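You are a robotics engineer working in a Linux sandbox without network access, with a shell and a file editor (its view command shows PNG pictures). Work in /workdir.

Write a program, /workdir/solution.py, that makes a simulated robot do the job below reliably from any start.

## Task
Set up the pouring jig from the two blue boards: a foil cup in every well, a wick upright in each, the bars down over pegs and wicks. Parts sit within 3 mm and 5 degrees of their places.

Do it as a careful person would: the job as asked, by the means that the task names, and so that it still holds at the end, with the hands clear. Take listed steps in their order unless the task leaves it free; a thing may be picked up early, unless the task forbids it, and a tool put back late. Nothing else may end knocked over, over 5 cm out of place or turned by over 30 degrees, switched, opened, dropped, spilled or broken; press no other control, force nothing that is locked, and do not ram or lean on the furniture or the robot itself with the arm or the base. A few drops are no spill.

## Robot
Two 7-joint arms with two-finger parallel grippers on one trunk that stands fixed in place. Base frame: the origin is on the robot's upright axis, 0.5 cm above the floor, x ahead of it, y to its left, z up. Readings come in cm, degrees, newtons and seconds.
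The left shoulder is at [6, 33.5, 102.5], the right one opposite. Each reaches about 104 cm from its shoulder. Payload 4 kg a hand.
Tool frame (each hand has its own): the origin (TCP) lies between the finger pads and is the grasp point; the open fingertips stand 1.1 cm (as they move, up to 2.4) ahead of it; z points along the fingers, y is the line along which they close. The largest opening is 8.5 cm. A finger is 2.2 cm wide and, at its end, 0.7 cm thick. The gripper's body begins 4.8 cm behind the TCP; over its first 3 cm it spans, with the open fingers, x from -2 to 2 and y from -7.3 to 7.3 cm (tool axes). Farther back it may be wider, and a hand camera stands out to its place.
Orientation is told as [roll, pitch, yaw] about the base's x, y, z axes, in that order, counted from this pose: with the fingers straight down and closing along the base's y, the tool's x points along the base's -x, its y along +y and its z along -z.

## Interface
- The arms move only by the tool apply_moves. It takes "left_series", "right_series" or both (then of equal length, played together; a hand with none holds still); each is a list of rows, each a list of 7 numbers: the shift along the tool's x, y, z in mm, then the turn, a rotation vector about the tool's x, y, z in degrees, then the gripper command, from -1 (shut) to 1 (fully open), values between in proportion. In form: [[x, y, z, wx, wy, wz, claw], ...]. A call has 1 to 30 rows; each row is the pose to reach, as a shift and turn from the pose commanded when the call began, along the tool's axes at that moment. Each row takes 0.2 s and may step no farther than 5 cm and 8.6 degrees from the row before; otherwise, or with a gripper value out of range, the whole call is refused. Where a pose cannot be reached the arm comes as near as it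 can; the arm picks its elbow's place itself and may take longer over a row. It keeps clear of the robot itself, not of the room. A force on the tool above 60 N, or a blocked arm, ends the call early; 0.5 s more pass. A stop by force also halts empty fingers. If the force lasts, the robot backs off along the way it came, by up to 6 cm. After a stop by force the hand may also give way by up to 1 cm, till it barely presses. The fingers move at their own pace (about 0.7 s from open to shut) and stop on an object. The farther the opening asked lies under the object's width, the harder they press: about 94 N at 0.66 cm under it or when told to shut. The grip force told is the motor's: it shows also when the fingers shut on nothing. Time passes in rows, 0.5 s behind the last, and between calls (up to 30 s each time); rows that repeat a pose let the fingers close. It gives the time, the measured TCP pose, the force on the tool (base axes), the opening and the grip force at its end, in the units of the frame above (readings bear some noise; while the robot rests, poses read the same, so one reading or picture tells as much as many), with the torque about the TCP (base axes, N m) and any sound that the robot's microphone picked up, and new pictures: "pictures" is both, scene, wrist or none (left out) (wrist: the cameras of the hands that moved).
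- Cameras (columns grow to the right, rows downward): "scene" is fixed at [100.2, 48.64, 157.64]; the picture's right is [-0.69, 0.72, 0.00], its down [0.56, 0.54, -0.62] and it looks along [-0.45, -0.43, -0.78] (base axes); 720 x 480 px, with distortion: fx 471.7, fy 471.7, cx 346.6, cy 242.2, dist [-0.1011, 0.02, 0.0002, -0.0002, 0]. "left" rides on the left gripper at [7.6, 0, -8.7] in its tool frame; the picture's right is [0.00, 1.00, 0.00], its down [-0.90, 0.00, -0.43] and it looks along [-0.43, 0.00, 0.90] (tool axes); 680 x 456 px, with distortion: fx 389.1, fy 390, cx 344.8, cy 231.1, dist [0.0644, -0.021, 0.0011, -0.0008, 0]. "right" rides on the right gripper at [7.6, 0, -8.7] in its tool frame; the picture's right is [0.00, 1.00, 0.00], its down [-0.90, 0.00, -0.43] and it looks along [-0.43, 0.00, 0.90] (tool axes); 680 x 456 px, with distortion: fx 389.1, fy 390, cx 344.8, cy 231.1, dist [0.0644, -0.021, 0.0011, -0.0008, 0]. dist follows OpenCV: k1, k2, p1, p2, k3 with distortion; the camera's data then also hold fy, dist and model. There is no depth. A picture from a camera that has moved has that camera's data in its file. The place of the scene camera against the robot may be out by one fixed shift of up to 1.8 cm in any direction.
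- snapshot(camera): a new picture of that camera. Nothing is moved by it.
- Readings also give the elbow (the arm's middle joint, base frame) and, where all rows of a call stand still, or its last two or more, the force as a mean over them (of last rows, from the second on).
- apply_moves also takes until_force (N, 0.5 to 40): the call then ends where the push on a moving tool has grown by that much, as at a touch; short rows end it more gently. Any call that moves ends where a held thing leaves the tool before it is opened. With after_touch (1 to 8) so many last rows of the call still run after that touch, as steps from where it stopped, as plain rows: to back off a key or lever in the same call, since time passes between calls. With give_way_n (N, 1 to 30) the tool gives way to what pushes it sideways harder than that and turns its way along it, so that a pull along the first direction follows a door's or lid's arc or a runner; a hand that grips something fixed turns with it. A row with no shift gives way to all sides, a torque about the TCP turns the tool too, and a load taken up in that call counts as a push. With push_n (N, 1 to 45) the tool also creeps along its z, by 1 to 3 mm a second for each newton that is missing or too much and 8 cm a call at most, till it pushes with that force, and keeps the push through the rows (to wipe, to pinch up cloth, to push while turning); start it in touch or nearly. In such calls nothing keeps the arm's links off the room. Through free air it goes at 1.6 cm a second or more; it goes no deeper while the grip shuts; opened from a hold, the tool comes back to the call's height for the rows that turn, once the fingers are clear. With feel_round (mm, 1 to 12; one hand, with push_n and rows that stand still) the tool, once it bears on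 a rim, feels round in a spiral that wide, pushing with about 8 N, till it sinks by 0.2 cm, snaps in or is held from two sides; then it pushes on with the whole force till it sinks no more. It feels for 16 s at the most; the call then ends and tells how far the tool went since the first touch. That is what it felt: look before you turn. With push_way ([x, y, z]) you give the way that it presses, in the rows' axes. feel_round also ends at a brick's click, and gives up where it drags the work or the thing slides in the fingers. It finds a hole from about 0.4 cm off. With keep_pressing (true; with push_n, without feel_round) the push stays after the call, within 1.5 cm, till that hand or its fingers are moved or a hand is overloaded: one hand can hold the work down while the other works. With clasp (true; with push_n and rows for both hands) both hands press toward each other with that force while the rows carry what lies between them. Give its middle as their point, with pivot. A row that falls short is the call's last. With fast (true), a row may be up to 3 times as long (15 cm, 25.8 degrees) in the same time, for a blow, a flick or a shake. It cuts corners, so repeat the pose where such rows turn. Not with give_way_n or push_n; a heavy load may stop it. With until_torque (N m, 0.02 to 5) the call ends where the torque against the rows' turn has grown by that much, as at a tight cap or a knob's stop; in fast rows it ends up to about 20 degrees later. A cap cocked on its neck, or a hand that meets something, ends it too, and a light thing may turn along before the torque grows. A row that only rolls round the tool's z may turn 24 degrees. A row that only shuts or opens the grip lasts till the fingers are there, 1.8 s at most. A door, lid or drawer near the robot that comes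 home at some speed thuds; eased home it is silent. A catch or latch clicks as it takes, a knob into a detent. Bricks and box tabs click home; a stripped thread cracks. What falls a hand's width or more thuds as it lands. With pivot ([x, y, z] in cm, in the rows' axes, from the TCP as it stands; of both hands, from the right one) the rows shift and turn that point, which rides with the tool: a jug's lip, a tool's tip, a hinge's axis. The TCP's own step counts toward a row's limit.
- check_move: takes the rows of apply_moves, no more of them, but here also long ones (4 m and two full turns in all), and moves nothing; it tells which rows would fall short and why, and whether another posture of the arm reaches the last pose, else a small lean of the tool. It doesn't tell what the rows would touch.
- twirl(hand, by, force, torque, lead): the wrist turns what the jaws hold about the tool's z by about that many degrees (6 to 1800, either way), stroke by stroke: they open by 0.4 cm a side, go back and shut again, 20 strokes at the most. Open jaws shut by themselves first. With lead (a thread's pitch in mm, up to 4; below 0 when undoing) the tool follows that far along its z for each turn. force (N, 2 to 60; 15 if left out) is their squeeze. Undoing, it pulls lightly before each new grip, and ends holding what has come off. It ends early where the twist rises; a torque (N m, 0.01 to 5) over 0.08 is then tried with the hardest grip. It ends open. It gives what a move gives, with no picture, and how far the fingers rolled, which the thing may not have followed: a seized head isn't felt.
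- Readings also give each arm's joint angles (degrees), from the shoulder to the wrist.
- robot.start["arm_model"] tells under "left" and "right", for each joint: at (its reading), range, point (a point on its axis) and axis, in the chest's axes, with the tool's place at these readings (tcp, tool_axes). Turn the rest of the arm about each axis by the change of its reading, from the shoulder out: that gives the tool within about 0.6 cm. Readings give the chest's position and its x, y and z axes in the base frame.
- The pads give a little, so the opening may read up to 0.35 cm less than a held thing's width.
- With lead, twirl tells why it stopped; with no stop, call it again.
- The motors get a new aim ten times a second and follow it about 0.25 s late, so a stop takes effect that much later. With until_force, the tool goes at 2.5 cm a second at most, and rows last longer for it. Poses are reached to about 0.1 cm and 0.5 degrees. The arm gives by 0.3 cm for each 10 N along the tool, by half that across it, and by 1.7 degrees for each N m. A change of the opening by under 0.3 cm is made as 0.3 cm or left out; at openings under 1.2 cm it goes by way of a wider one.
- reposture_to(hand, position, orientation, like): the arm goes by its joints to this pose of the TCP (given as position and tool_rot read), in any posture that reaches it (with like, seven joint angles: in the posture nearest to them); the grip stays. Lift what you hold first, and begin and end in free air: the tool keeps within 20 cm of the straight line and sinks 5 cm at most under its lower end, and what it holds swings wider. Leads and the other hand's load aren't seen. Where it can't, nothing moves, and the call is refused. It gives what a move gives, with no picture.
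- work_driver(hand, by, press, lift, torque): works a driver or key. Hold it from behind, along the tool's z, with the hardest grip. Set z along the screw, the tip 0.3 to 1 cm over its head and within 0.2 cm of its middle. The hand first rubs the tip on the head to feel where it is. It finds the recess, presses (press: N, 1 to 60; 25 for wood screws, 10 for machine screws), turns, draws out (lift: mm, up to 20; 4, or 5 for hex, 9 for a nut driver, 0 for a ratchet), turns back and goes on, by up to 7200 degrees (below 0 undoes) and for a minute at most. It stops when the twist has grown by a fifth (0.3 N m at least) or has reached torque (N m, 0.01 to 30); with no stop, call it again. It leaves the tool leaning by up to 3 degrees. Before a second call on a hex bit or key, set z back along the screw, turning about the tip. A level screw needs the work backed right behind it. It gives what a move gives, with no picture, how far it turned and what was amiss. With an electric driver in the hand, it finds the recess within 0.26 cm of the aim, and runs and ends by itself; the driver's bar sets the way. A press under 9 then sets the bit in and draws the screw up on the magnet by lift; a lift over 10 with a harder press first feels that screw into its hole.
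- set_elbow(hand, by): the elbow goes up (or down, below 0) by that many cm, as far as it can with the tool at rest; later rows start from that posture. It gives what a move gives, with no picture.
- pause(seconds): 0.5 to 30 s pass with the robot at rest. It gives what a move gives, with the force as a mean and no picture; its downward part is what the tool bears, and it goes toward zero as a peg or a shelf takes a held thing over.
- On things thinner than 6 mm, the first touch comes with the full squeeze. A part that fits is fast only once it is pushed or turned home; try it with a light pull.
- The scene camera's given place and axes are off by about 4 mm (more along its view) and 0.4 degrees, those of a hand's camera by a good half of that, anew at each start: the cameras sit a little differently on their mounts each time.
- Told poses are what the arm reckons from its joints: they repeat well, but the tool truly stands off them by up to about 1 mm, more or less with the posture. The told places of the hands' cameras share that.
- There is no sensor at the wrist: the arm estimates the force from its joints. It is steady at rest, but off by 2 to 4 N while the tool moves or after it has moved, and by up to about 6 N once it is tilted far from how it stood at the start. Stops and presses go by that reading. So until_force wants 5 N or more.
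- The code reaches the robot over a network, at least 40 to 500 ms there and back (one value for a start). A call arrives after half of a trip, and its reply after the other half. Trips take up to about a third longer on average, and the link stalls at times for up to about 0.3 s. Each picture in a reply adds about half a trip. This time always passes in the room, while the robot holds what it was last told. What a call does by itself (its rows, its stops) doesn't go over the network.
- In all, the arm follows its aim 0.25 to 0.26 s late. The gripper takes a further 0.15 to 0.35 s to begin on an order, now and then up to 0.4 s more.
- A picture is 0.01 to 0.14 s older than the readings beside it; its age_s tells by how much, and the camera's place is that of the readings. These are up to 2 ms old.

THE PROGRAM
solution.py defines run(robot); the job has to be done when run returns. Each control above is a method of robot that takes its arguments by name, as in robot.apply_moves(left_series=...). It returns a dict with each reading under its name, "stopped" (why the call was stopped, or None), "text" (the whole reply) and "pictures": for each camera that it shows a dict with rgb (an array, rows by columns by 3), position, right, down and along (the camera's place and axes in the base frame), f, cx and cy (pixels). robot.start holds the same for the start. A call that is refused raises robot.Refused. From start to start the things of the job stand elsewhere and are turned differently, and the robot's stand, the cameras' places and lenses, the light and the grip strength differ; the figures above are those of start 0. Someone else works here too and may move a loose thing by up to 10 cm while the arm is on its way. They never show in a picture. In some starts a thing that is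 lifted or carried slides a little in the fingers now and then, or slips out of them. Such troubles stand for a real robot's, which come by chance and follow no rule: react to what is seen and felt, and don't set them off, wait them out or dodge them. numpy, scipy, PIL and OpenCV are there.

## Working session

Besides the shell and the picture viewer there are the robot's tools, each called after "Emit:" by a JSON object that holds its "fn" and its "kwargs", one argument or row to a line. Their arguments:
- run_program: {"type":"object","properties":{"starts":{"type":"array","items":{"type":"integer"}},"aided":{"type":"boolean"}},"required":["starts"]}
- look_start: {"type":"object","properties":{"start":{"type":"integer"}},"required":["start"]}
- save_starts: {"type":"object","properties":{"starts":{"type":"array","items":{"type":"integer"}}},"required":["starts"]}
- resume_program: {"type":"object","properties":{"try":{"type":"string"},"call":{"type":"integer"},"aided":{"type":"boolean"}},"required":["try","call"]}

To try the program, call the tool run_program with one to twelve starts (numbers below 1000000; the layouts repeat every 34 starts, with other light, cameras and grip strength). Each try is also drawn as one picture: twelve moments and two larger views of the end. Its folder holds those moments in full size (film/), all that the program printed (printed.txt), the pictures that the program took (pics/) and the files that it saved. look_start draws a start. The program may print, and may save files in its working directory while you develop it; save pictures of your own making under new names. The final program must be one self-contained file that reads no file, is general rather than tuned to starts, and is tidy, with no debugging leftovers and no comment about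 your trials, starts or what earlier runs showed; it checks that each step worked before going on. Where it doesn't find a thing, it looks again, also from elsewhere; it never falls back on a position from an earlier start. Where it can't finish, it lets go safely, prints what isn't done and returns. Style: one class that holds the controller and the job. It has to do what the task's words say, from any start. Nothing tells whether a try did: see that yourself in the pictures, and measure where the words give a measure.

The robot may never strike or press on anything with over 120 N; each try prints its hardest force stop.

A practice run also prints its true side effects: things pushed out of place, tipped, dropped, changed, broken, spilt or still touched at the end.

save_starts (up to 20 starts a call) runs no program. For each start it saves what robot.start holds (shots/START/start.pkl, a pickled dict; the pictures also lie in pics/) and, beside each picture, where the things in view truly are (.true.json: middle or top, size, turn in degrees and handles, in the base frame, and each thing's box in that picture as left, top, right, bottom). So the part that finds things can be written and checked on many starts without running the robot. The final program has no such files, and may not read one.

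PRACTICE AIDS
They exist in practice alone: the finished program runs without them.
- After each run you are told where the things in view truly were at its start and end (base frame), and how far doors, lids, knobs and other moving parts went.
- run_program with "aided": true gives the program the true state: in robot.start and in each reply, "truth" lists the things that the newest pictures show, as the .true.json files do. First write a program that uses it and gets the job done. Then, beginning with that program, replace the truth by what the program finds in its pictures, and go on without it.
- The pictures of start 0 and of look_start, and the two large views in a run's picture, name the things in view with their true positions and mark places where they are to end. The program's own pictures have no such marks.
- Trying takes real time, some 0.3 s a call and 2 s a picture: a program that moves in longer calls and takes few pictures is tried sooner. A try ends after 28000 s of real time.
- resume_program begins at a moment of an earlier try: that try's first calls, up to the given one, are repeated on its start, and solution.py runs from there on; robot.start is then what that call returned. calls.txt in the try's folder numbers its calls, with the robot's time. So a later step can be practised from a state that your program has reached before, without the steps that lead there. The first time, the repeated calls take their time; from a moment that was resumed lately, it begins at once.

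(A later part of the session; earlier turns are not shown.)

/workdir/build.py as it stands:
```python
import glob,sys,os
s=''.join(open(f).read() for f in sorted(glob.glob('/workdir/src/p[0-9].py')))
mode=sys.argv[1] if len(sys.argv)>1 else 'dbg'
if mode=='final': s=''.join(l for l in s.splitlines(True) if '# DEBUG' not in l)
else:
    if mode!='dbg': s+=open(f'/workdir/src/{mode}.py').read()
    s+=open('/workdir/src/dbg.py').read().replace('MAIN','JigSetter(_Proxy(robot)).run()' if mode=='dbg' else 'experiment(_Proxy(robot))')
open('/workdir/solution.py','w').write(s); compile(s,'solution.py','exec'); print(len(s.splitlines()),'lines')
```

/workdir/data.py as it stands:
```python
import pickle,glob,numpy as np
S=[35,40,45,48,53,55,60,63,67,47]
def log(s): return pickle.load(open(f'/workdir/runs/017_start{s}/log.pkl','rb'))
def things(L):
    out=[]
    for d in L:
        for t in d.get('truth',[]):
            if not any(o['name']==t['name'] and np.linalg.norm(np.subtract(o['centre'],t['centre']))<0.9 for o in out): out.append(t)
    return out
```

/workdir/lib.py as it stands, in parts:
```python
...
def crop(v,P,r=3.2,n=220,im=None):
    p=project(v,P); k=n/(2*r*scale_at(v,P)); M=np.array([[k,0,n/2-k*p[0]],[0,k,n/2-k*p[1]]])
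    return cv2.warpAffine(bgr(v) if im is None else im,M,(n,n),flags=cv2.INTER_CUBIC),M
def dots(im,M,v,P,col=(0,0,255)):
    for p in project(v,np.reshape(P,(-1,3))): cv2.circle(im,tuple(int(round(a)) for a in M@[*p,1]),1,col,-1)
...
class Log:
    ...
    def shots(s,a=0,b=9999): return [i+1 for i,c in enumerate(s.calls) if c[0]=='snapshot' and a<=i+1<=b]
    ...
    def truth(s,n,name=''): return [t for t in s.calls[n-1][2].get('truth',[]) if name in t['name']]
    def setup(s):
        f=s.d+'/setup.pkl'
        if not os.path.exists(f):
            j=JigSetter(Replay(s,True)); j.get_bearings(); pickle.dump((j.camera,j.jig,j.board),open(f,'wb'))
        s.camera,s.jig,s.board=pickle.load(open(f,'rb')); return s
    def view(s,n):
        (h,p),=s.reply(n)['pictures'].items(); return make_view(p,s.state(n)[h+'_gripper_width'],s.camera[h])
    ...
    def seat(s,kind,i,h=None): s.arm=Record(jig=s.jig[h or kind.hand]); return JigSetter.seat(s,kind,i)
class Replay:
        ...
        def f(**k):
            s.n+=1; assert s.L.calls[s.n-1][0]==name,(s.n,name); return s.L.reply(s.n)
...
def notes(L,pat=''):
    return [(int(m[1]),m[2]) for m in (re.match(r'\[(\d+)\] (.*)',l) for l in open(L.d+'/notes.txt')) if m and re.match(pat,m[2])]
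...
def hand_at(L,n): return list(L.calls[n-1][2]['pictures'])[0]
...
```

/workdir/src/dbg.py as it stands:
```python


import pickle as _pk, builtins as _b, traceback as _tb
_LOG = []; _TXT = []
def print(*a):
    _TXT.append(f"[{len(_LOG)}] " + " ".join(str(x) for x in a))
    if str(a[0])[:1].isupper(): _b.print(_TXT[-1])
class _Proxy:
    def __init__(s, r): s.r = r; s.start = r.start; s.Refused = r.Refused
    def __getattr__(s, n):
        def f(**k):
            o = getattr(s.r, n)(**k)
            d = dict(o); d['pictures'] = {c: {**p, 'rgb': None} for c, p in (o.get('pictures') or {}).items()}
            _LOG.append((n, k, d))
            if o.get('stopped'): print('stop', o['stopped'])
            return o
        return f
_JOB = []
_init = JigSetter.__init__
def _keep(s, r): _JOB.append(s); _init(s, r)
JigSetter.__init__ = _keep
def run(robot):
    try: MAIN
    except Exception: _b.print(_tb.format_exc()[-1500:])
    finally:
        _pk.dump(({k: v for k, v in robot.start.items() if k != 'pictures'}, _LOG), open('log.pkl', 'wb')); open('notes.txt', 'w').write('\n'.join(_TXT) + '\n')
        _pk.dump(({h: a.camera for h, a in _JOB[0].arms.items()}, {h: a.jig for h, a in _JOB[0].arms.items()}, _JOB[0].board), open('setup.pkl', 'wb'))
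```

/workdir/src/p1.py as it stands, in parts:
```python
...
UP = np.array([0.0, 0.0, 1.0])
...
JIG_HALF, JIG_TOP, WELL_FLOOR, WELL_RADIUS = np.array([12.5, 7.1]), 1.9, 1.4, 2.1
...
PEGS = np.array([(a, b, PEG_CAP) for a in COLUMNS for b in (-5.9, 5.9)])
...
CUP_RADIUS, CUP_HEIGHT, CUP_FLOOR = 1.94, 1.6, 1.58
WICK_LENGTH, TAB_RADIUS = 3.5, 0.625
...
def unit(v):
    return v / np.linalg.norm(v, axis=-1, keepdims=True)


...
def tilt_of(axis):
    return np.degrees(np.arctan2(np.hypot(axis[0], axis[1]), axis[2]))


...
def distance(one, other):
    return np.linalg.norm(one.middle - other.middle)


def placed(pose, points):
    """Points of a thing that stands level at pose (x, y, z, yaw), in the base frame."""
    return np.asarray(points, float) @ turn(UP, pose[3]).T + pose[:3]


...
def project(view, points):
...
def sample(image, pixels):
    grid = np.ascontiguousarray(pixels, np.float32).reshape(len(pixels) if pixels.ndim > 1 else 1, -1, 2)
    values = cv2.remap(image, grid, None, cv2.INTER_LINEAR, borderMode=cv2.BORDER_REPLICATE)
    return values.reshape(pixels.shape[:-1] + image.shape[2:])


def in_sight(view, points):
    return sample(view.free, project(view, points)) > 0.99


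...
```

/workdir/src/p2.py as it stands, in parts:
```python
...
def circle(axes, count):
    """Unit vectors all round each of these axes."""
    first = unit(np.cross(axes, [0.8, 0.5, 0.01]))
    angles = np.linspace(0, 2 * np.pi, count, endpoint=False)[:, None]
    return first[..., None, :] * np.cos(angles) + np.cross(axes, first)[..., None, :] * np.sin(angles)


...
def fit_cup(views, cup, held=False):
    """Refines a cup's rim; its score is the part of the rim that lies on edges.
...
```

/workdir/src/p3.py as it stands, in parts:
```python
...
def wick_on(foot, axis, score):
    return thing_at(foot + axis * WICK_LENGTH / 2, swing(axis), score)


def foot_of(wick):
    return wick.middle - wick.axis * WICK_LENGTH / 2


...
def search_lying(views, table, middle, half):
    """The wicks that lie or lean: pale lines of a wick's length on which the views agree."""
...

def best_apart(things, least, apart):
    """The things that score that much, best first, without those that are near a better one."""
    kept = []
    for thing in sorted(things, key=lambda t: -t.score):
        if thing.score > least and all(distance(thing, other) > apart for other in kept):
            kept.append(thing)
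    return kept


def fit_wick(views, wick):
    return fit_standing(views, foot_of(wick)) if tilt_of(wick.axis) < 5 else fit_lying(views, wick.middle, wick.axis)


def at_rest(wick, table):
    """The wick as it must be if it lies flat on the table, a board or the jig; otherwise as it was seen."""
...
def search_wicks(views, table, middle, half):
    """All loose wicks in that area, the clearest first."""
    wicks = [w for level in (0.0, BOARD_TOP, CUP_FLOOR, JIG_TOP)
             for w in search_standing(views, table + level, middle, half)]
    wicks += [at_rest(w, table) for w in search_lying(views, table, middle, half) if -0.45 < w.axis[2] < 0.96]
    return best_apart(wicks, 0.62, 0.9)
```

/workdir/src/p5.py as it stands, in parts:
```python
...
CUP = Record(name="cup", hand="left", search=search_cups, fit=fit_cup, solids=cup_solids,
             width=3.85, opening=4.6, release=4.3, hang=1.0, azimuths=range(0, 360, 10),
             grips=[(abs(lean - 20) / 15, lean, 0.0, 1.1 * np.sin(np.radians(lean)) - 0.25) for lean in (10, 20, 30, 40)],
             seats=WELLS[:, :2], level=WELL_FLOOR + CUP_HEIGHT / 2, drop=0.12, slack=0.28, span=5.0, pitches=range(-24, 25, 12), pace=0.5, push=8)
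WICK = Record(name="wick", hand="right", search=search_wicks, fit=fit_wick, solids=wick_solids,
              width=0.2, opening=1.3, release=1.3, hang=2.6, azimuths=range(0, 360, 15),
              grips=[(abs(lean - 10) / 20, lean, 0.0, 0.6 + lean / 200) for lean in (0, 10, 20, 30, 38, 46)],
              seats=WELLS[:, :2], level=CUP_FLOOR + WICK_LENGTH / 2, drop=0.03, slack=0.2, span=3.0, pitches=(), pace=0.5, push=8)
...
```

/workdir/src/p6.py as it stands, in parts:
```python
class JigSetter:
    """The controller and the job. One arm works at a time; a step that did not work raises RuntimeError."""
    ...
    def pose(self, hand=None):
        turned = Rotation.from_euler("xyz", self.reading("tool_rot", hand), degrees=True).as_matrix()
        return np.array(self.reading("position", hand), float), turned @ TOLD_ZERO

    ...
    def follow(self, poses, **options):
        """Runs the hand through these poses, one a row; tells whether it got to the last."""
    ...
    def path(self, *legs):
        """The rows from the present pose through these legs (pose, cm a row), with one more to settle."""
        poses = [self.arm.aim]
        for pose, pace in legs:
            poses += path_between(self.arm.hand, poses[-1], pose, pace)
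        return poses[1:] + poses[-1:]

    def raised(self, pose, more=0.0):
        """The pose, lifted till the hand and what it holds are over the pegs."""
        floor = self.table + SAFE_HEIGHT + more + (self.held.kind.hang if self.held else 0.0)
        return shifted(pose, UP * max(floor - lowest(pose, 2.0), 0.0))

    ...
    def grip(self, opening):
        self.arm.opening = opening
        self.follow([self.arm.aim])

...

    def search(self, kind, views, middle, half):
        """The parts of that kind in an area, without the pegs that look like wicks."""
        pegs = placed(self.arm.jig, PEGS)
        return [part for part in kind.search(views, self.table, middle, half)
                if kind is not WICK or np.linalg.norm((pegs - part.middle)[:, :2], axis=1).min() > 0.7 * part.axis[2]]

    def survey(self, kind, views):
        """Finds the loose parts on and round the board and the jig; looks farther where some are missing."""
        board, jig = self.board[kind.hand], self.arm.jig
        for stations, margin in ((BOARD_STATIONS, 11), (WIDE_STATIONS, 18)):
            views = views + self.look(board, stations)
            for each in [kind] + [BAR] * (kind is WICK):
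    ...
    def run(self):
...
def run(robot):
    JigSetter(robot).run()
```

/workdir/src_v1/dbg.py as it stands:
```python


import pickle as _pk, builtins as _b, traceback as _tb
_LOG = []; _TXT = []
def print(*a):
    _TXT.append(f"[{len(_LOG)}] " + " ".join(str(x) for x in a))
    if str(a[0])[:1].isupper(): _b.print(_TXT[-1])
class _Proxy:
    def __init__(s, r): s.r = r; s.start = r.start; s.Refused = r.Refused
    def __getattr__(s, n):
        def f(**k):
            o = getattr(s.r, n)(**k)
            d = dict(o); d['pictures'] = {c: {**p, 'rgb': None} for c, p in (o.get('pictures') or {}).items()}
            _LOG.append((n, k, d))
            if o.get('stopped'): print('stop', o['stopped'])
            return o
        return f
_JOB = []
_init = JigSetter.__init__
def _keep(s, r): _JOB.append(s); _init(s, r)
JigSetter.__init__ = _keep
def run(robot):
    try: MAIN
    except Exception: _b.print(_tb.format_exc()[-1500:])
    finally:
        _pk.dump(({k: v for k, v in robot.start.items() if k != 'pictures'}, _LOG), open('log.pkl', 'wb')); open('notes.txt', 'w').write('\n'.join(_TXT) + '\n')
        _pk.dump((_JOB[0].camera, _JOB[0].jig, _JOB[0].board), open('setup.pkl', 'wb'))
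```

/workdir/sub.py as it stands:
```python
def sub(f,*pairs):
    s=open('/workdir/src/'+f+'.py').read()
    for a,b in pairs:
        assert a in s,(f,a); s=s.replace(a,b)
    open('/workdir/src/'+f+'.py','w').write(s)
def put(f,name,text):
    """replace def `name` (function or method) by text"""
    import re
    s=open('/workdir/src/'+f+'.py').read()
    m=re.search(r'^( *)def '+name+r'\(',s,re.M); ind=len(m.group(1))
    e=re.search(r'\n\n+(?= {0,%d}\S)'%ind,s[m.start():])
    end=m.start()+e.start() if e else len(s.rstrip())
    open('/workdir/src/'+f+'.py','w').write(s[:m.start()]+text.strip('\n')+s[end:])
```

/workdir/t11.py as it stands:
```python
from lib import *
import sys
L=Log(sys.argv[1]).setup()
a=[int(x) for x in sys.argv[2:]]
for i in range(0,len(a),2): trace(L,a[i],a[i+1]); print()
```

Emit:
{"fn": "resume_program", "kwargs": {
  "try": "024_start188",
  "call": 327,
  "aided": true
}}

```text
start 188: the program ran to its end; ended at 3896 s after 1639 calls; force stops 0; side effects: none; picture: runs/028_start188/film.png
truly, at the start (base frame, cm): pouring jig middle [59.8, -1.3, 78.5], turned -93.0 degrees; pleated foil cup middle [53.6, 33.5, 77.4], turned -17.0 degrees; pleated foil cup middle [55.3, 23.7, 77.4], turned -67.0 degrees; pleated foil cup middle [54.3, 15.3, 77.4], turned 87.0 degrees; pleated foil cup middle [68.7, 35.1, 77.0], turned -8.0 degrees; pleated foil cup middle [61.9, 23.7, 77.4], turned 2.0 degrees; pleated foil cup middle [72.1, 13.2, 77.1], turned -174.0 degrees; pleated foil cup middle [59.5, 32.0, 77.4], turned -83.0 degrees; pleated foil cup middle [61.7, 16.1, 77.4], turned -89.0 degrees; long straight wick middle [72.1, -25.5, 77.5], turned -177.0 degrees; long straight wick middle [52.2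, -30.4, 77.5], turned -147.0 degrees; long straight wick middle [65.6, -18.0, 77.5], turned -100.0 degrees; long straight wick middle [54.0, -19.7, 78.3], turned 100.0 degrees; long straight wick middle [60.8, -22.5, 78.3], turned -164.0 degrees; long straight wick middle [62.9, -28.2, 78.3], turned -117.0 degrees; long straight wick middle [71.4, -28.4, 77.5], turned -31.0 degrees
truly, at the end (base frame, cm): pouring jig middle [59.8, -1.3, 78.5], turned -93.0 degrees; pleated foil cup middle [56.7, -9.7, 78.0], turned 32.0 degrees; pleated foil cup middle [62.8, 7.3, 78.0], turned -114.0 degrees; pleated foil cup middle [62.3, -4.4, 78.0], turned 124.0 degrees; pleated foil cup middle [57.3, 1.8, 78.0], turned -63.0 degrees; pleated foil cup middle [62.5, 1.5, 78.0], turned -62.0 degrees; pleated foil cup middle [57.6, 7.5, 78.0], turned 168.0 degrees; pleated foil cup middle [61.9, -10.1, 78.0], turned -67.0 degrees; pleated foil cup middle [57.0, -3.9, 78.0], turned -67.0 degrees; long straight wick middle [62.2, -4.3, 79.1], turned 166.0 degrees; long straight wick middle [57.4, 1.8, 79.1], turned -66.0 degrees; long straight wick middle [63.5, 7.7, 78.5], turned -81.0 degrees; long straight wick middle [62.5, 1.5, 79.1], turned 125.0 degrees; long straight wick middle [57.6, 7.6, 79.1], turned 114.0 degrees; long straight wick middle [62.9, 7.2, 79.1], turned -173.0 degrees; long straight wick middle [61.8, -10.1, 79.1], turned -87.0 degrees
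[198] Looking again: the wick is not in the fingers.
[335] Looking again: the wick is not in the fingers.
[740] Looking again: the wick is not in the fingers.
[849] Looking again: a wick is not where it was seen.
[902] Looking again: the wick is not in the fingers.
[972] Looking again: a wick is not where it was seen.
[1639] Not done: 1 of the 8 wicks are not in place.
[1639] Not done: 4 of the 4 bars are not in place.
```

```bash
cd /workdir && grep -v "sits\|held\|slid\|unwind" runs/028_start188/notes.txt | grep -v "inf 1.3" | cut -c1-250 | head -64 | tail -n +2
```

```text
[92] approach wick [ 52.1  -36.08  77.57] 0.91 [0.03 0.03 0.  ] 0.64 10
[112] approach wick [ 63.   -28.22  78.37] 0.9 [ 0.01 -0.    0.  ] 0.78 10
[131] approach wick [ 60.82 -22.51  78.37] 0.92 [ 0.01 -0.01  0.  ] 0.78 10
[152] approach wick [ 72.11 -25.45  77.57] 0.88 [-0.01 -0.02  0.  ] 0.75 10
[174] approach wick [ 52.28 -30.34  77.57] 0.98 [-0.02 -0.04  0.  ] 0.69 10
[193] approach wick [ 71.5  -28.38  77.57] 0.86 [0.01 0.02 0.  ] 0.69 10
[198] Looking again: the wick is not in the fingers.
[223] survey wick [([71.5, -28.3, 77.6], 0, 0.86), ([54.1, -19.7, 78.4], 0, 0.85), ([65.7, -18.0, 77.6], 0, 0.83), ([63.8, -3.5, 78.9], 58, 0.7), ([58.3, 3.2, 78.8], 59, 0.69), ([76.3, -12.8, 78.4], 85, 0.68), ([75.9, -11.4, 78.1], 36, 0.65)]
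[241] survey wick [([54.1, -19.7, 78.4], 0, 0.88), ([71.5, -28.3, 77.6], 0, 0.84), ([65.7, -18.0, 77.6], 0, 0.82), ([63.8, -3.5, 78.9], 58, 0.71), ([58.3, 3.2, 78.8], 59, 0.67), ([76.6, -12.8, 78.1], 82, 0.64)]
[247] righting 3.2 1.3 inf [(7, 21), (40, 64)]
[249] approach wick [58.29  3.22 78.75] 0.69 [0.1  0.11 0.1 ] 0.8 7
[257] put wick [ 0.05  0.02 -0.03] [0.0, 0.0, 1.0]
[267] approach wick [ 65.8  -25.    78.37] 0.9 [-0.02  0.    0.  ] 0.89 10
[276] put wick [ 0.05  0.03 -0.  ] [0.4, 0.0, 0.4]
[286] righting 5.2 1.3 inf [(4, -2), (48, -74)]
[288] approach wick [63.85 -3.53 78.82] 0.7 [0.05 0.03 0.04] 0.78 4
[296] put wick [ 0.06  0.02 -0.05] [-0.1, -1.6, 0.1]
[306] approach wick [ 56.72 -27.    78.37] 0.91 [0.03 0.02 0.  ] 0.83 10
[315] put wick [0.03 0.01 0.02] [0.4, 0.5, -0.9]
[330] approach wick [ 54.06 -19.68  78.37] 0.87 [-0.03  0.    0.  ] 0.78 10
[335] Looking again: the wick is not in the fingers.
[360] survey wick [([71.5, -28.3, 77.6], 0, 0.89), ([54.0, -19.7, 78.4], 0, 0.81), ([65.7, -18.0, 77.6], 0, 0.79), ([76.5, -12.8, 78.3], 83, 0.71)]
[378] survey wick [([54.0, -19.7, 78.4], 0, 0.86), ([71.5, -28.3, 77.6], 0, 0.83), ([65.8, -18.0, 77.6], 0, 0.8)]
[386] approach wick [ 65.73 -17.97  77.57] 0.85 [-0.01 -0.01  0.  ] 0.86 10
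[396] put wick [0.15 0.1  0.62] [1.0, -0.5, 6.4]
[413] approach wick [ 53.97 -19.66  78.37] 0.87 [ 0.04 -0.03  0.  ] 0.92 10
[422] put wick [-0.05 -0.11 -0.02] [-0.7, 1.7, -2.1]
[434] approach wick [ 71.49 -28.29  77.57] 0.85 [-0.    0.01  0.  ] 0.69 10
[445] put wick [0.14 0.03 0.31] [1.0, -0.4, 8.6]
[488] survey wick [([57.0, 6.7, 79.1], 0, 1.0), ([62.1, 6.3, 78.6], 69, 0.81), ([63.0, 0.0, 79.0], 62, 0.73), ([55.1, -47.8, 76.2], 98, 0.66), ([64.1, 2.3, 78.4], 40, 0.63)]
[506] survey wick [([57.0, 6.7, 79.1], 0, 1.0), ([62.1, 6.3, 78.6], 69, 0.81), ([63.8, 2.2, 78.6], 59, 0.75), ([63.0, -0.0, 79.0], 62, 0.73)]
[518] righting 2.5 1.3 inf [(41, 79), (18, -2)]
[520] approach wick [62.07  6.26 78.72] 0.78 [ 0.06  0.04 -0.03] 0.91 41
[528] put wick [-0.08  0.03  0.06] [-0.3, 0.8, 0.1]
[538] approach wick [59.71 27.4  78.36] 0.9 [-0.01 -0.01  0.  ] 0.92 10
[547] stop stopped in row 6 (left hand): the force on the tool changed by as much as was asked; the commanded pose now lies on the row's line, as far along as the tool got
[547] put wick [ 0.12 -0.13  0.54] [1.1, 0.6, 1.8]
[557] righting 6.1 1.3 inf [(2, 42), (48, -71)]
[559] approach wick [63.81  2.16 78.67] 0.76 [-0.06 -0.04 -0.04] 0.8 2
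[567] put wick [ 0.04 -0.02 -0.  ] [0.7, 0.6, 2.6]
[577] approach wick [59.71 27.67 78.36] 0.9 [-0.01  0.02  0.  ] 0.94 10
[586] put wick [ 0.01 -0.03 -0.03] [-1.8, 1.1, 1.6]
[596] righting 3.1 1.3 inf [(17, -63), (32, 60)]
[598] approach wick [63.    0.13 78.84] 0.78 [ 0.04 -0.07  0.04] 0.77 17
[607] put wick [0.05 0.04 0.01] [-0.7, 1.3, 1.8]
[617] approach wick [68.71 30.36 78.36] 0.92 [-0.01  0.    0.  ] 0.92 10
[626] put wick [-0.    0.01 -0.02] [0.5, -0.8, 3.6]
[682] survey wick [([56.3, 8.7, 78.9], 62, 0.78), ([58.7, 9.0, 78.9], 54, 0.78)]
[703] survey wick [([58.7, 9.0, 78.9], 54, 0.76), ([56.5, 8.4, 78.8], 62, 0.75)]
[709] righting 2.9 1.3 inf [(3, 17), (40, -60)]
[717] approach wick [58.73  9.07 78.93] 0.7 [0.1 0.1 0.1] 0.76 3
[725] put wick [ 0.   -0.01  0.08] [2.5, -0.7, 3.0]
[735] approach wick [ 67.82 -22.27  78.37] 0.8 [-0.04 -0.01  0.  ] 0.83 10
[740] Looking again: the wick is not in the fingers.
[765] survey wick [([57.4, 8.9, 79.1], 0, 1.0), ([67.8, -22.2, 78.4], 0, 0.86), ([56.5, 8.6, 78.7], 59, 0.76), ([76.4, -12.8, 78.3], 85, 0.7), ([77.0, -12.7, 79.0], 49, 0.64)]
[783] survey wick [([57.4, 8.9, 79.1], 0, 1.0), ([67.8, -22.2, 78.4], 0, 0.89), ([56.5, 8.5, 78.8], 62, 0.73), ([76.4, -12.8, 78.3], 88, 0.65)]
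[791] approach wick [57.38  8.74 79.15] 0.71 [-0.02 -0.03  0.  ] 0.42 10
[800] stop stopped in row 5 (right hand): the force on the tool changed by as much as was asked; the commanded pose now lies on the row's line, as far along as the tool got
[800] put wick [-0.05  0.27  0.44] [-1.2, 0.0, 2.0]
[812] approach wick [ 67.74 -22.2   78.37] 0.86 [-0.01 -0.02  0.  ] 0.94 10
[821] put wick [-0.02 -0.02 -0.01] [-0.6, 1.0, -0.5]
[831] righting 7.8 1.3 inf [(7, 92), (48, 66)]
[833] approach wick [56.52  8.38 78.87] 0.78 [ 0.34 -0.46 -0.37] 0.69 7
```

```bash
cd /workdir && python3 t11.py 028_start188 196 198 333 335 738 740 | cut -c1-130; cat > t41.py <<'E'
from lib import *
import sys
L=Log('028_start188').setup()
I=sorted({n for n,t in notes(L,'sits cup 0 5')})
for n in I:
    N=L.shots(n-16,n)[-5:]; T={(tuple(t['centre']),t['tilt']) for m in N for t in L.truth(m,'straight wick') if t['tilt']>4 and abs(t['centre'][1]+1)<14}
    print(n,hand_at(L,n)[0],sorted(T))
    if n>1000: break
E
python3 t41.py; python3 - <<'E'
import sys; sys.path.insert(0,'/workdir')
from lib import *
L=Log('028_start188').setup(); N=L.shots(200,211)[-5:]
cv2.imwrite('/workdir/v.png',np.vstack([np.hstack([crop(L.view(n),L.seat(CUP,i,'right').middle,2.8,170)[0] for n in N]) for i in (0,1,2,3,5)]))
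E
```

```text
196 r 1 0.0 [ 71.1  -28.38  80.59] [   0.   10. -180.] F [-0. -1. -1.] w 0.24 16.4 
197 r 7 0.0 [ 71.06 -28.33  87.49] [   0.   10. -180.] F [-0. -0. -0.] w 0.0 16.1 stopped in row 7 (right hand): the held thing le
198 r 2 0.0 [ 71.06 -28.33  87.47] [   0.   10. -180.] F [-0. -0. -0.] w 0.0 16.0 
     Looking again: the wick is not in the fingers.

333 r 1 0.0 [ 53.54 -19.83  81.45] [  -0.   10. -165.] F [ 0. -0. -3.] w 0.24 15.8 
334 r 6 0.0 [ 53.55 -19.8   86.14] [  -0.   10. -165.] F [ 0. -1.  0.] w 0.0 17.7 stopped in row 5 (right hand): the held thing le
335 r 3 0.0 [ 53.5 -19.8  87.4] [  -0.   10. -165.] F [ 2. -1. -1.] w 0.0 17.6 
     Looking again: the wick is not in the fingers.

738 r 1 0.0 [ 67.44 -22.33  81.39] [  -0.   10. -165.] F [2. 0. 0.] w 0.24 15.5 
739 r 6 0.0 [ 67.44 -22.38  86.24] [  -0.   10. -165.] F [ 2. -2. -0.] w 0.0 17.7 stopped in row 5 (right hand): the held thing le
740 r 2 0.0 [ 67.46 -22.36  87.39] [  -0.   10. -165.] F [2. 0. 1.] w 0.0 18.2 
     Looking again: the wick is not in the fingers.

54 l []
69 r []
211 r [((56.8, 6.8, 78.6), 66), ((58.2, 3.1, 78.8), 60), ((62.8, 1.7, 79.2), 8), ((63.6, -3.6, 78.8), 58)]
348 r [((56.8, 6.8, 78.6), 66), ((62.8, 1.7, 79.2), 8)]
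461 r [((56.7, 6.7, 78.6), 65), ((63.1, 0.0, 78.8), 59), ((63.3, 7.5, 79.9), 23), ((63.8, 2.1, 78.7), 64)]
472 l [((56.7, 6.7, 78.6), 65), ((63.1, 0.0, 78.8), 59), ((63.3, 7.5, 79.9), 23), ((63.8, 2.1, 78.7), 64)]
658 l [((56.3, 8.5, 78.7), 61), ((58.6, 9.0, 78.9), 53), ((63.5, 7.7, 78.5), 70)]
669 r [((56.3, 8.5, 78.7), 61), ((58.6, 9.0, 78.9), 53), ((63.5, 7.7, 78.5), 70)]
753 r [((56.4, 8.5, 78.7), 62), ((63.5, 7.7, 78.5), 70)]
861 r [((57.6, -1.0, 78.9), 90), ((63.5, 7.7, 78.5), 70)]
915 r [((57.6, -1.0, 78.9), 90), ((63.5, 7.7, 78.5), 70)]
984 r [((63.5, 7.7, 78.5), 70)]
1112 r [((63.5, 7.7, 78.5), 70)]
```

View /workdir/v.png

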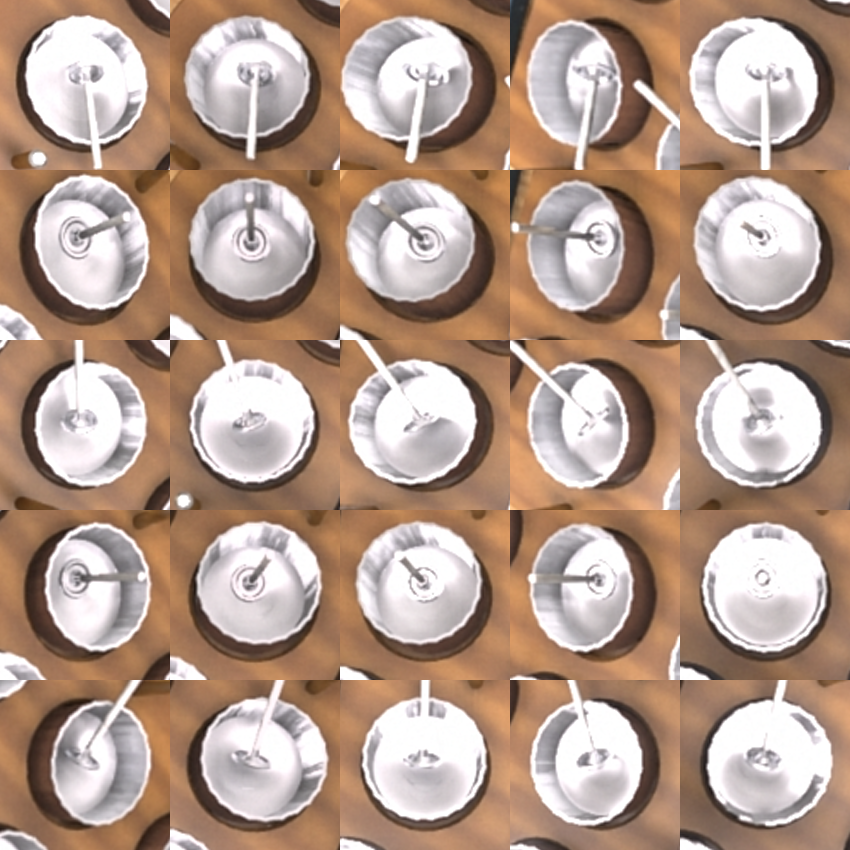

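```bash
cd /workdir && cat > t42.py <<'E'
from lib import *
import sys
def search_leaning(views, cup):
    """What looks most like a wick that has toppled in that cup: its tab on the floor, its stem on the rim."""
    azimuth, skew, tilt = np.radians(np.mgrid[0:360:3, -48:49:4, 44:76:2].reshape(3, -1))
    axes = np.stack([np.sin(tilt) * np.cos(azimuth + skew), np.sin(tilt) * np.sin(azimuth + skew), np.cos(tilt)], 1)
    over_rim = np.stack([CUP_RADIUS * np.cos(azimuth), CUP_RADIUS * np.sin(azimuth), CUP_HEIGHT / 2 + 0.14 / np.sin(tilt)], 1)
    foot_height = CUP_FLOOR - CUP.level + TAB_RADIUS * np.sin(tilt)
    feet = over_rim - axes * ((over_rim[:, 2] - foot_height) / np.cos(tilt))[:, None]
    inside = np.hypot(*feet[:, :2].T) < CUP_RADIUS - 0.3
    feet, axes = cup.middle + feet[inside], axes[inside]
    stems, tabs = 0, 0
    spokes = circle(axes, 16)
    for v in views:
        stem = feet[:, None] + axes[:, None] * np.linspace(0.5, 3.4, 15)[:, None]
        aside = 0.22 * unit(np.cross(axes, feet - v.eye))[:, None]
        a, b, c = (sample(v.pale, project(v, stem + k * aside)) for k in (-1, 0, 1))
        stems += np.clip((b - np.maximum(a, c)) / K, -NEG, 1).mean(1) / len(views)
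        a, b = (sample(v.pale, project(v, feet[:, None] + r * spokes)) for r in (0.55, 0.95))
        tabs += np.clip(np.abs(b - a) / 0.15, 0, 1).mean(1) / len(views)
    best = (stems + W * tabs).argmax()
    w = wick_on(feet[best], axes[best], stems[best]); w.tab = tabs[best]; return w
L=Log('028_start188').setup()
for K,NEG,W in ((0.06,0.3,0),(0.06,0.3,0.4),(0.12,0.3,0.4)):
  pos=[];neg=[]
  for n in (69,211,348,461,472,658,669,753,984):
    N=L.shots(n-16,n)[-5:]; V=[L.view(m) for m in N]; T={(tuple(t['centre']),t['tilt']) for m in N for t in L.truth(m,'straight wick') if 30<t['tilt']<85}
    for i in range(8):
        c=L.seat(CUP,i,hand_at(L,n)); t0=time.time(); w=search_leaning(V,c); dt=time.time()-t0; t=[t for t in T if np.linalg.norm((t[0]-c.middle)[:2])<2.2]
        if t: t=min(t,key=lambda t:np.linalg.norm(w.middle-t[0])); pos.append('%.2f/%.2f(%.2f,%d)'%(w.score,w.tab,np.linalg.norm(w.middle-t[0]),tilt_of(w.axis)-t[1]))
        else: neg.append((w.score,w.tab))
  print(K,NEG,W,round(dt,2),' '.join(pos),'NEG',np.array(sorted(neg)[-4:]).round(2).tolist())
E
python3 t42.py
```

```text
Traceback (most recent call last):
  File "/workdir/t42.py", line 29, in <module>
    c=L.seat(CUP,i,hand_at(L,n)); t0=time.time(); w=search_leaning(V,c); dt=time.time()-t0; t=[t for t in T if np.linalg.norm((t[0]-c.middle)[:2])<2.2]
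                                                    ~~~~~~~~~~~~~~^^^^^
  File "/workdir/t42.py", line 17, in search_leaning
    a, b, c = (sample(v.pale, project(v, stem + k * aside)) for k in (-1, 0, 1))
    ^^^^^^^
  File "/workdir/t42.py", line 17, in <genexpr>
    a, b, c = (sample(v.pale, project(v, stem + k * aside)) for k in (-1, 0, 1))
               ~~~~~~^^^^^^^^^^^^^^^^^^^^^^^^^^^^^^^^^^^^^^
  File "<string>", line 174, in sample
cv2.error: OpenCV(4.12.0) /io/opencv/modules/imgproc/src/imgwarp.cpp:1713: error: (-215:Assertion failed) dst.cols < SHRT_MAX && dst.rows < SHRT_MAX && src.cols < SHRT_MAX && src.rows < SHRT_MAX in function 'remap'
```

```bash
cd /workdir && sed -i 's/np.mgrid\[0:360:3, -48:49:4, 44:76:2\]/np.mgrid[0:360:3, -45:46:5, 45:76:2.5]/' t42.py && python3 t42.py
```

```text
0.06 0.3 0 0.6 0.88/0.62(0.10,1) 0.60/0.48(0.32,-5) 0.61/0.42(0.34,-3) 0.89/0.60(0.10,1) 0.86/0.73(0.13,0) 0.95/0.68(0.23,-1) 0.49/0.76(0.32,-2) 0.68/0.68(0.46,-11) 0.53/0.65(0.23,-2) 0.58/0.63(0.29,2) 0.98/0.77(0.32,4) 0.53/0.63(0.24,0) 0.98/0.79(0.17,-2) 0.62/0.62(0.24,0) 0.58/0.64(0.24,0) NEG [[0.30000001192092896, 0.6499999761581421], [0.3499999940395355, 0.6700000166893005], [0.8199999928474426, 0.7799999713897705], [0.8999999761581421, 0.7699999809265137]]
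0.06 0.3 0.4 0.64 0.88/0.62(0.10,1) 0.58/0.60(0.23,-2) 0.58/0.70(0.25,0) 0.89/0.60(0.10,1) 0.86/0.73(0.13,0) 0.94/0.76(0.14,0) 0.49/0.76(0.32,-2) 0.65/0.83(0.07,0) 0.49/0.78(1.18,-8) 0.55/0.75(0.13,0) 0.97/0.84(0.22,-3) 0.53/0.68(0.52,-2) 0.98/0.79(0.17,-2) 0.62/0.62(0.24,0) 0.58/0.64(0.24,0) NEG [[0.30000001192092896, 0.6499999761581421], [0.3499999940395355, 0.6700000166893005], [0.8199999928474426, 0.8100000023841858], [0.8999999761581421, 0.7699999809265137]]
0.12 0.3 0.4 0.61 0.83/0.62(0.10,1) 0.58/0.60(0.23,-2) 0.57/0.70(0.25,0) 0.84/0.60(0.10,1) 0.82/0.73(0.13,0) 0.91/0.76(0.14,0) 0.47/0.76(0.32,-2) 0.61/0.83(0.07,0) 0.53/0.68(0.32,-8) 0.54/0.75(0.13,0) 0.94/0.84(0.22,-3) 0.49/0.69(0.23,2) 0.93/0.80(0.13,0) 0.59/0.62(0.24,0) 0.56/0.64(0.24,0) NEG [[0.2800000011920929, 0.6499999761581421], [0.28999999165534973, 0.6700000166893005], [0.8199999928474426, 0.8100000023841858], [0.8700000047683716, 0.7699999809265137]]
```

```bash
cd /workdir && python3 - <<'E'
from sub import *
sub('p3',('''def best_apart(things''','''def search_toppled(views, cup):
    """What looks most like a wick that has toppled in that cup, with its tab on the floor and its stem on the rim."""
    azimuth, skew, tilt = np.radians(np.mgrid[0:360:3, -45:46:5, 45:76:2.5].reshape(3, -1))
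    axes = np.stack([np.sin(tilt) * np.cos(azimuth + skew), np.sin(tilt) * np.sin(azimuth + skew), np.cos(tilt)], 1)
    rim = np.stack([CUP_RADIUS * np.cos(azimuth), CUP_RADIUS * np.sin(azimuth), CUP_HEIGHT + 0.14 / np.sin(tilt)], 1)
    drop = rim[:, 2] - (CUP_FLOOR - WELL_FLOOR) - TAB_RADIUS * np.sin(tilt)
    feet = rim - axes * (drop / axes[:, 2])[:, None]
    inside = np.hypot(feet[:, 0], feet[:, 1]) < CUP_RADIUS - 0.3
    feet, axes = (cup.middle - UP * CUP_HEIGHT / 2 + feet[inside])[:, None], axes[inside]
    stem, spokes = feet + axes[:, None] * np.linspace(0.5, 3.4, 15)[:, None], circle(axes, 16)
    views = [view for view in views if in_sight(view, cup.middle + CUP_RADIUS * circle(UP, 8)).all()][:5]
    scores = np.zeros(len(axes))
    for view in views:
        aside = 0.22 * unit(np.cross(axes[:, None], feet - view.eye))
        one, line, other = (sample(view.pale, project(view, stem + k * aside)) for k in (-1, 0, 1))
        tab, floor = (sample(view.pale, project(view, feet + radius * spokes)) for radius in (0.55, 0.95))
        scores += np.clip((line - np.maximum(one, other)) / 0.12, -0.3, 1).mean(1)
        scores += 0.4 * np.minimum(np.abs(tab - floor) / 0.15, 1).mean(1)
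    return wick_on(feet[scores.argmax(), 0], axes[scores.argmax()], scores.max() / max(len(views), 3))


def best_apart(things'''),
('''    """All loose wicks in that area, the clearest first."""''','''    """All that looks like a wick that stands or lies in that area."""'''),
('''    wicks += [at_rest(w, table) for w in search_lying(views, table, middle, half) if -0.45 < w.axis[2] < 0.96]
    return best_apart(wicks, 0.62, 0.9)''','''    return wicks + [at_rest(w, table) for w in search_lying(views, table, middle, half) if -0.45 < w.axis[2] < 0.96]'''))
put('p6','search','''    def search(self, kind, views, middle, half):
        """The parts of that kind in an area. Wicks are also sought in the cups, and told from the pegs."""
        parts = kind.search(views, self.table, middle, half)
        if kind is not WICK:
            return parts
        parts += [search_toppled(views, cup) for cup in self.seated["cup"].values()
                  if (np.abs(cup.middle[:2] - middle[:2]) < half).all()]
        pegs = placed(self.arm.jig, PEGS)
        return [part for part in best_apart(parts, 0.62, 0.9)
                if np.linalg.norm((pegs - part.middle)[:, :2], axis=1).min() > 0.7 * part.axis[2]]
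''')
E
cat > t43.py <<'E'
from lib import *
import sys
from multiprocessing import Pool
# false toppled wicks in ordinary runs
def one(r):
    L=Log(r).setup(); o=[]
    for n in [notes(L,'survey wick')[0][0],notes(L,'survey bar')[0][0]]:
        m=[k for k,t in notes(L,'sits cup 0 5') if k<n][-1]; V=[L.view(k) for k in L.shots(m-16,m)[-5:]]
        o.append(max(search_toppled(V,fit_cup(V,L.seat(CUP,i,'right'))).score for i in range(8)))
    return o
if __name__=='__main__':
    print(np.array(Pool().map(one,['023_start68','023_start70','023_start71','023_start73','023_start76','023_start77','024_start101','024_start181','024_start182','024_start185','024_start186','024_start190','024_start82'])).T)
    L=Log('028_start188').setup()
    for n in (211,461,669):
        N=L.shots(n-16,n)[-5:]; V=[L.view(m) for m in N]
        for i in range(8):
            w=search_toppled(V,fit_cup(V,L.seat(CUP,i,'right')))
            if w.score>0.62: print(n,i,w.middle,round(tilt_of(w.axis)),round(w.score,2),['%.2f,%.1f'%(a.score,distance(a,w)) for a in (fit_wick([v],w) for v in V)])
E
OMP_NUM_THREADS=1 python3 t43.py
```

```text
[[0.5  0.53 0.53 0.54 0.51 0.49 0.51 0.62 0.53 0.57 0.54 0.52 0.49]
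 [0.59 0.55 0.56 0.61 0.53 0.52 0.54 0.76 0.54 0.62 0.56 0.54 0.53]]
211 0 [56.86  6.87 78.59] 68 0.94 ['0.73,0.1', '0.86,0.0', '0.88,0.2', '0.83,0.1', '0.83,0.2']
211 2 [58.26  3.3  78.75] 60 0.81 ['0.82,0.1', '0.79,0.1', '0.77,0.0', '0.78,0.0', '0.63,0.1']
211 5 [63.92 -3.57 78.81] 57 0.78 ['0.80,0.2', '0.75,0.1', '0.67,0.1', '0.70,0.2', '0.80,0.1']
461 0 [56.6   6.77 78.65] 65 1.03 ['0.76,0.1', '0.75,0.1', '0.89,0.1', '0.79,0.1', '0.82,0.1']
461 1 [62.15  6.28 78.61] 67 1.14 ['0.71,0.1', '0.85,0.2', '0.88,0.0', '0.91,0.1', '0.82,0.1']
461 3 [63.23 -0.05 78.78] 60 1.11 ['0.83,0.0', '0.87,0.0', '0.95,0.1', '0.86,0.2', '0.83,0.1']
669 0 [56.3   8.68 78.78] 60 1.29 ['0.83,0.1', '0.90,0.0', '0.77,0.1', '0.87,0.2', '0.76,0.3']
669 1 [63.33  7.7  78.49] 72 0.86 ['0.70,0.0', '0.70,0.4', '0.76,0.4', '0.77,0.3', '0.67,0.4']
```

```bash
cd /workdir && python3 - <<'E'
from lib import *
L=Log('024_start181').setup(); n=notes(L,'survey bar')[0][0]
m=[k for k,t in notes(L,'sits cup 0 5') if k<n][-1]; V=[L.view(k) for k in L.shots(m-16,m)[-5:]]
W=[(search_toppled(V,fit_cup(V,L.seat(CUP,i,'right'))),i) for i in range(8)]; print([(round(w.score,2),round(tilt_of(w.axis))) for w,i in W]); R=[]
for w,i in sorted(W,key=lambda x:-x[0].score)[:2]:
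    row=[]
    for v in V:
        im,M=crop(v,L.seat(CUP,i,'right').middle,3,200); dots(im,M,v,foot_of(w)+np.linspace(0,3.5,5)[:,None]*w.axis); row.append(im)
    R.append(np.hstack(row))
cv2.imwrite('v.png',np.vstack(R))
E
```

```text
[(np.float64(0.61), 45), (np.float64(0.76), 45), (np.float64(0.52), 45), (np.float64(0.46), 45), (np.float64(0.43), 45), (np.float64(0.48), 45), (np.float64(0.51), 45), (np.float64(0.45), 48)]
```

View /workdir/v.png

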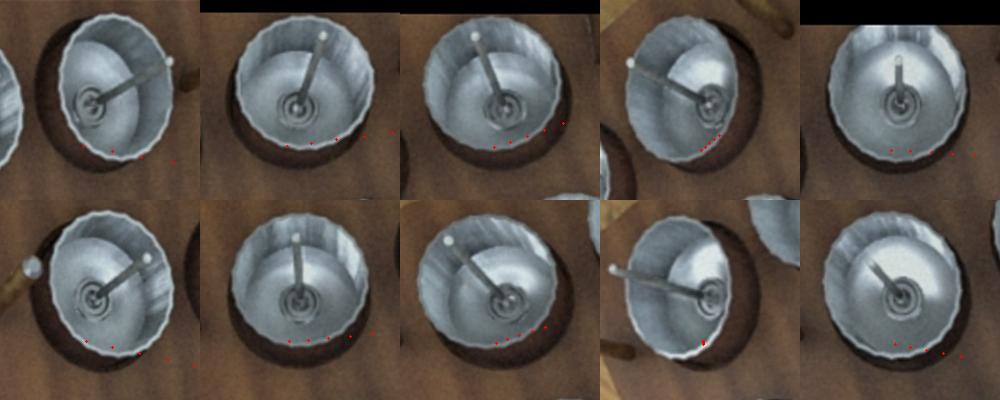

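```bash
cd /workdir && python3 - <<'E'
from sub import *
put('p3','search_toppled','''def search_toppled(views, cup):
    """What looks most like a wick that has toppled in that cup, with its tab on the floor and its stem on the rim."""
    azimuth, skew, tilt = np.radians(np.mgrid[0:360:3, -45:46:5, 50:76:2.5].reshape(3, -1))
    axes = np.stack([np.sin(tilt) * np.cos(azimuth + skew), np.sin(tilt) * np.sin(azimuth + skew), np.cos(tilt)], 1)
    rests = np.stack([CUP_RADIUS * np.cos(azimuth), CUP_RADIUS * np.sin(azimuth), 0.14 / np.sin(tilt)], 1)
    drop = rests[:, 2] + WELL_FLOOR + CUP_HEIGHT - CUP_FLOOR - TAB_RADIUS * np.sin(tilt)
    feet = rests - axes * (drop / axes[:, 2])[:, None]
    mouth, inside = cup.middle + UP * CUP_HEIGHT / 2, np.hypot(feet[:, 0], feet[:, 1]) < CUP_RADIUS - 0.3
    feet, axes = mouth + feet[inside, None], axes[inside]
    stem, spokes = feet + axes[:, None] * np.linspace(0.5, 3.4, 15)[:, None], circle(axes, 16)
    views = [view for view in views if in_sight(view, mouth + CUP_RADIUS * circle(UP, 8)).all()][:5]
    scores = np.zeros(len(axes))
    for view in views:
        def off_rim(points):
            rays = (points - view.eye) * (mouth[2] - view.eye[2]) / (points[..., 2:] - view.eye[2])
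            return np.linalg.norm(view.eye + rays - mouth, axis=2) - CUP_RADIUS
        aside = 0.22 * unit(np.cross(axes[:, None], feet - view.eye))
        one, line, other = (sample(view.pale, project(view, stem + k * aside)) for k in (-1, 0, 1))
        tab, floor = (sample(view.pale, project(view, feet + radius * spokes)) for radius in (0.55, 0.95))
        scores += (np.clip((line - np.maximum(one, other)) / 0.12, -0.3, 1) * (np.abs(off_rim(stem)) > 0.15)).mean(1)
        scores += (np.minimum(np.abs(tab - floor) / 0.3, 0.5) * (off_rim(feet + spokes) < -0.1)).mean(1)
    return wick_on(feet[scores.argmax(), 0], axes[scores.argmax()], scores.max() / max(len(views), 3))
''')
E
sed -i 's/if w.score>0.62/if w.score>0.5/; s/,\[.%.2f,%.1f.*$/)/' t43.py; OMP_NUM_THREADS=1 python3 t43.py
```

```text
[[0.42 0.47 0.38 0.4  0.22 0.41 0.43 0.41 0.47 0.34 0.39 0.43 0.36]
 [0.49 0.58 0.48 0.49 0.4  0.43 0.47 0.52 0.57 0.48 0.49 0.53 0.48]]
211 0 [56.86  6.87 78.59] 68 0.9
211 2 [58.26  3.3  78.75] 60 0.83
211 5 [63.92 -3.57 78.81] 57 0.78
461 0 [56.76  6.9  78.59] 68 1.01
461 1 [62.15  6.28 78.61] 67 1.09
461 3 [63.23  0.45 78.61] 68 1.08
669 0 [56.37  8.58 78.72] 63 1.26
669 1 [63.33  7.7  78.49] 72 0.78
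```

```bash
cd /workdir && cat > src/x4.py <<'E'

def experiment(robot):
    class J(JigSetter):
        drops = [0.3, 0.9, 0.5, 0.0, 0.8, 0.65, 0.0, 0.0, 0.75, 0.4, 0.0, 0.0]
        def travel(self, pose):
            if self.held and self.held.kind is CUP and self.drops and np.linalg.norm((pose[0] - self.arm.aim[0])[:2]) > 6:
                part = self.drops.pop()
                if part:
                    way = self.path((self.raised(pose), 3.0)); self.follow(way[:max(int(part * len(way)), 1)])
                    self.held = None; self.grip(5.0); print("Dropped", np.round(self.pose()[0], 1)); raise RuntimeError("test")
            JigSetter.travel(self, pose)
        def fill(self, kind):
            if kind is WICK: raise SystemExit
            return JigSetter.fill(self, kind)
    with suppress(SystemExit): J(robot).run()
E
python3 build.py x4
```

```text
1564 lines
```

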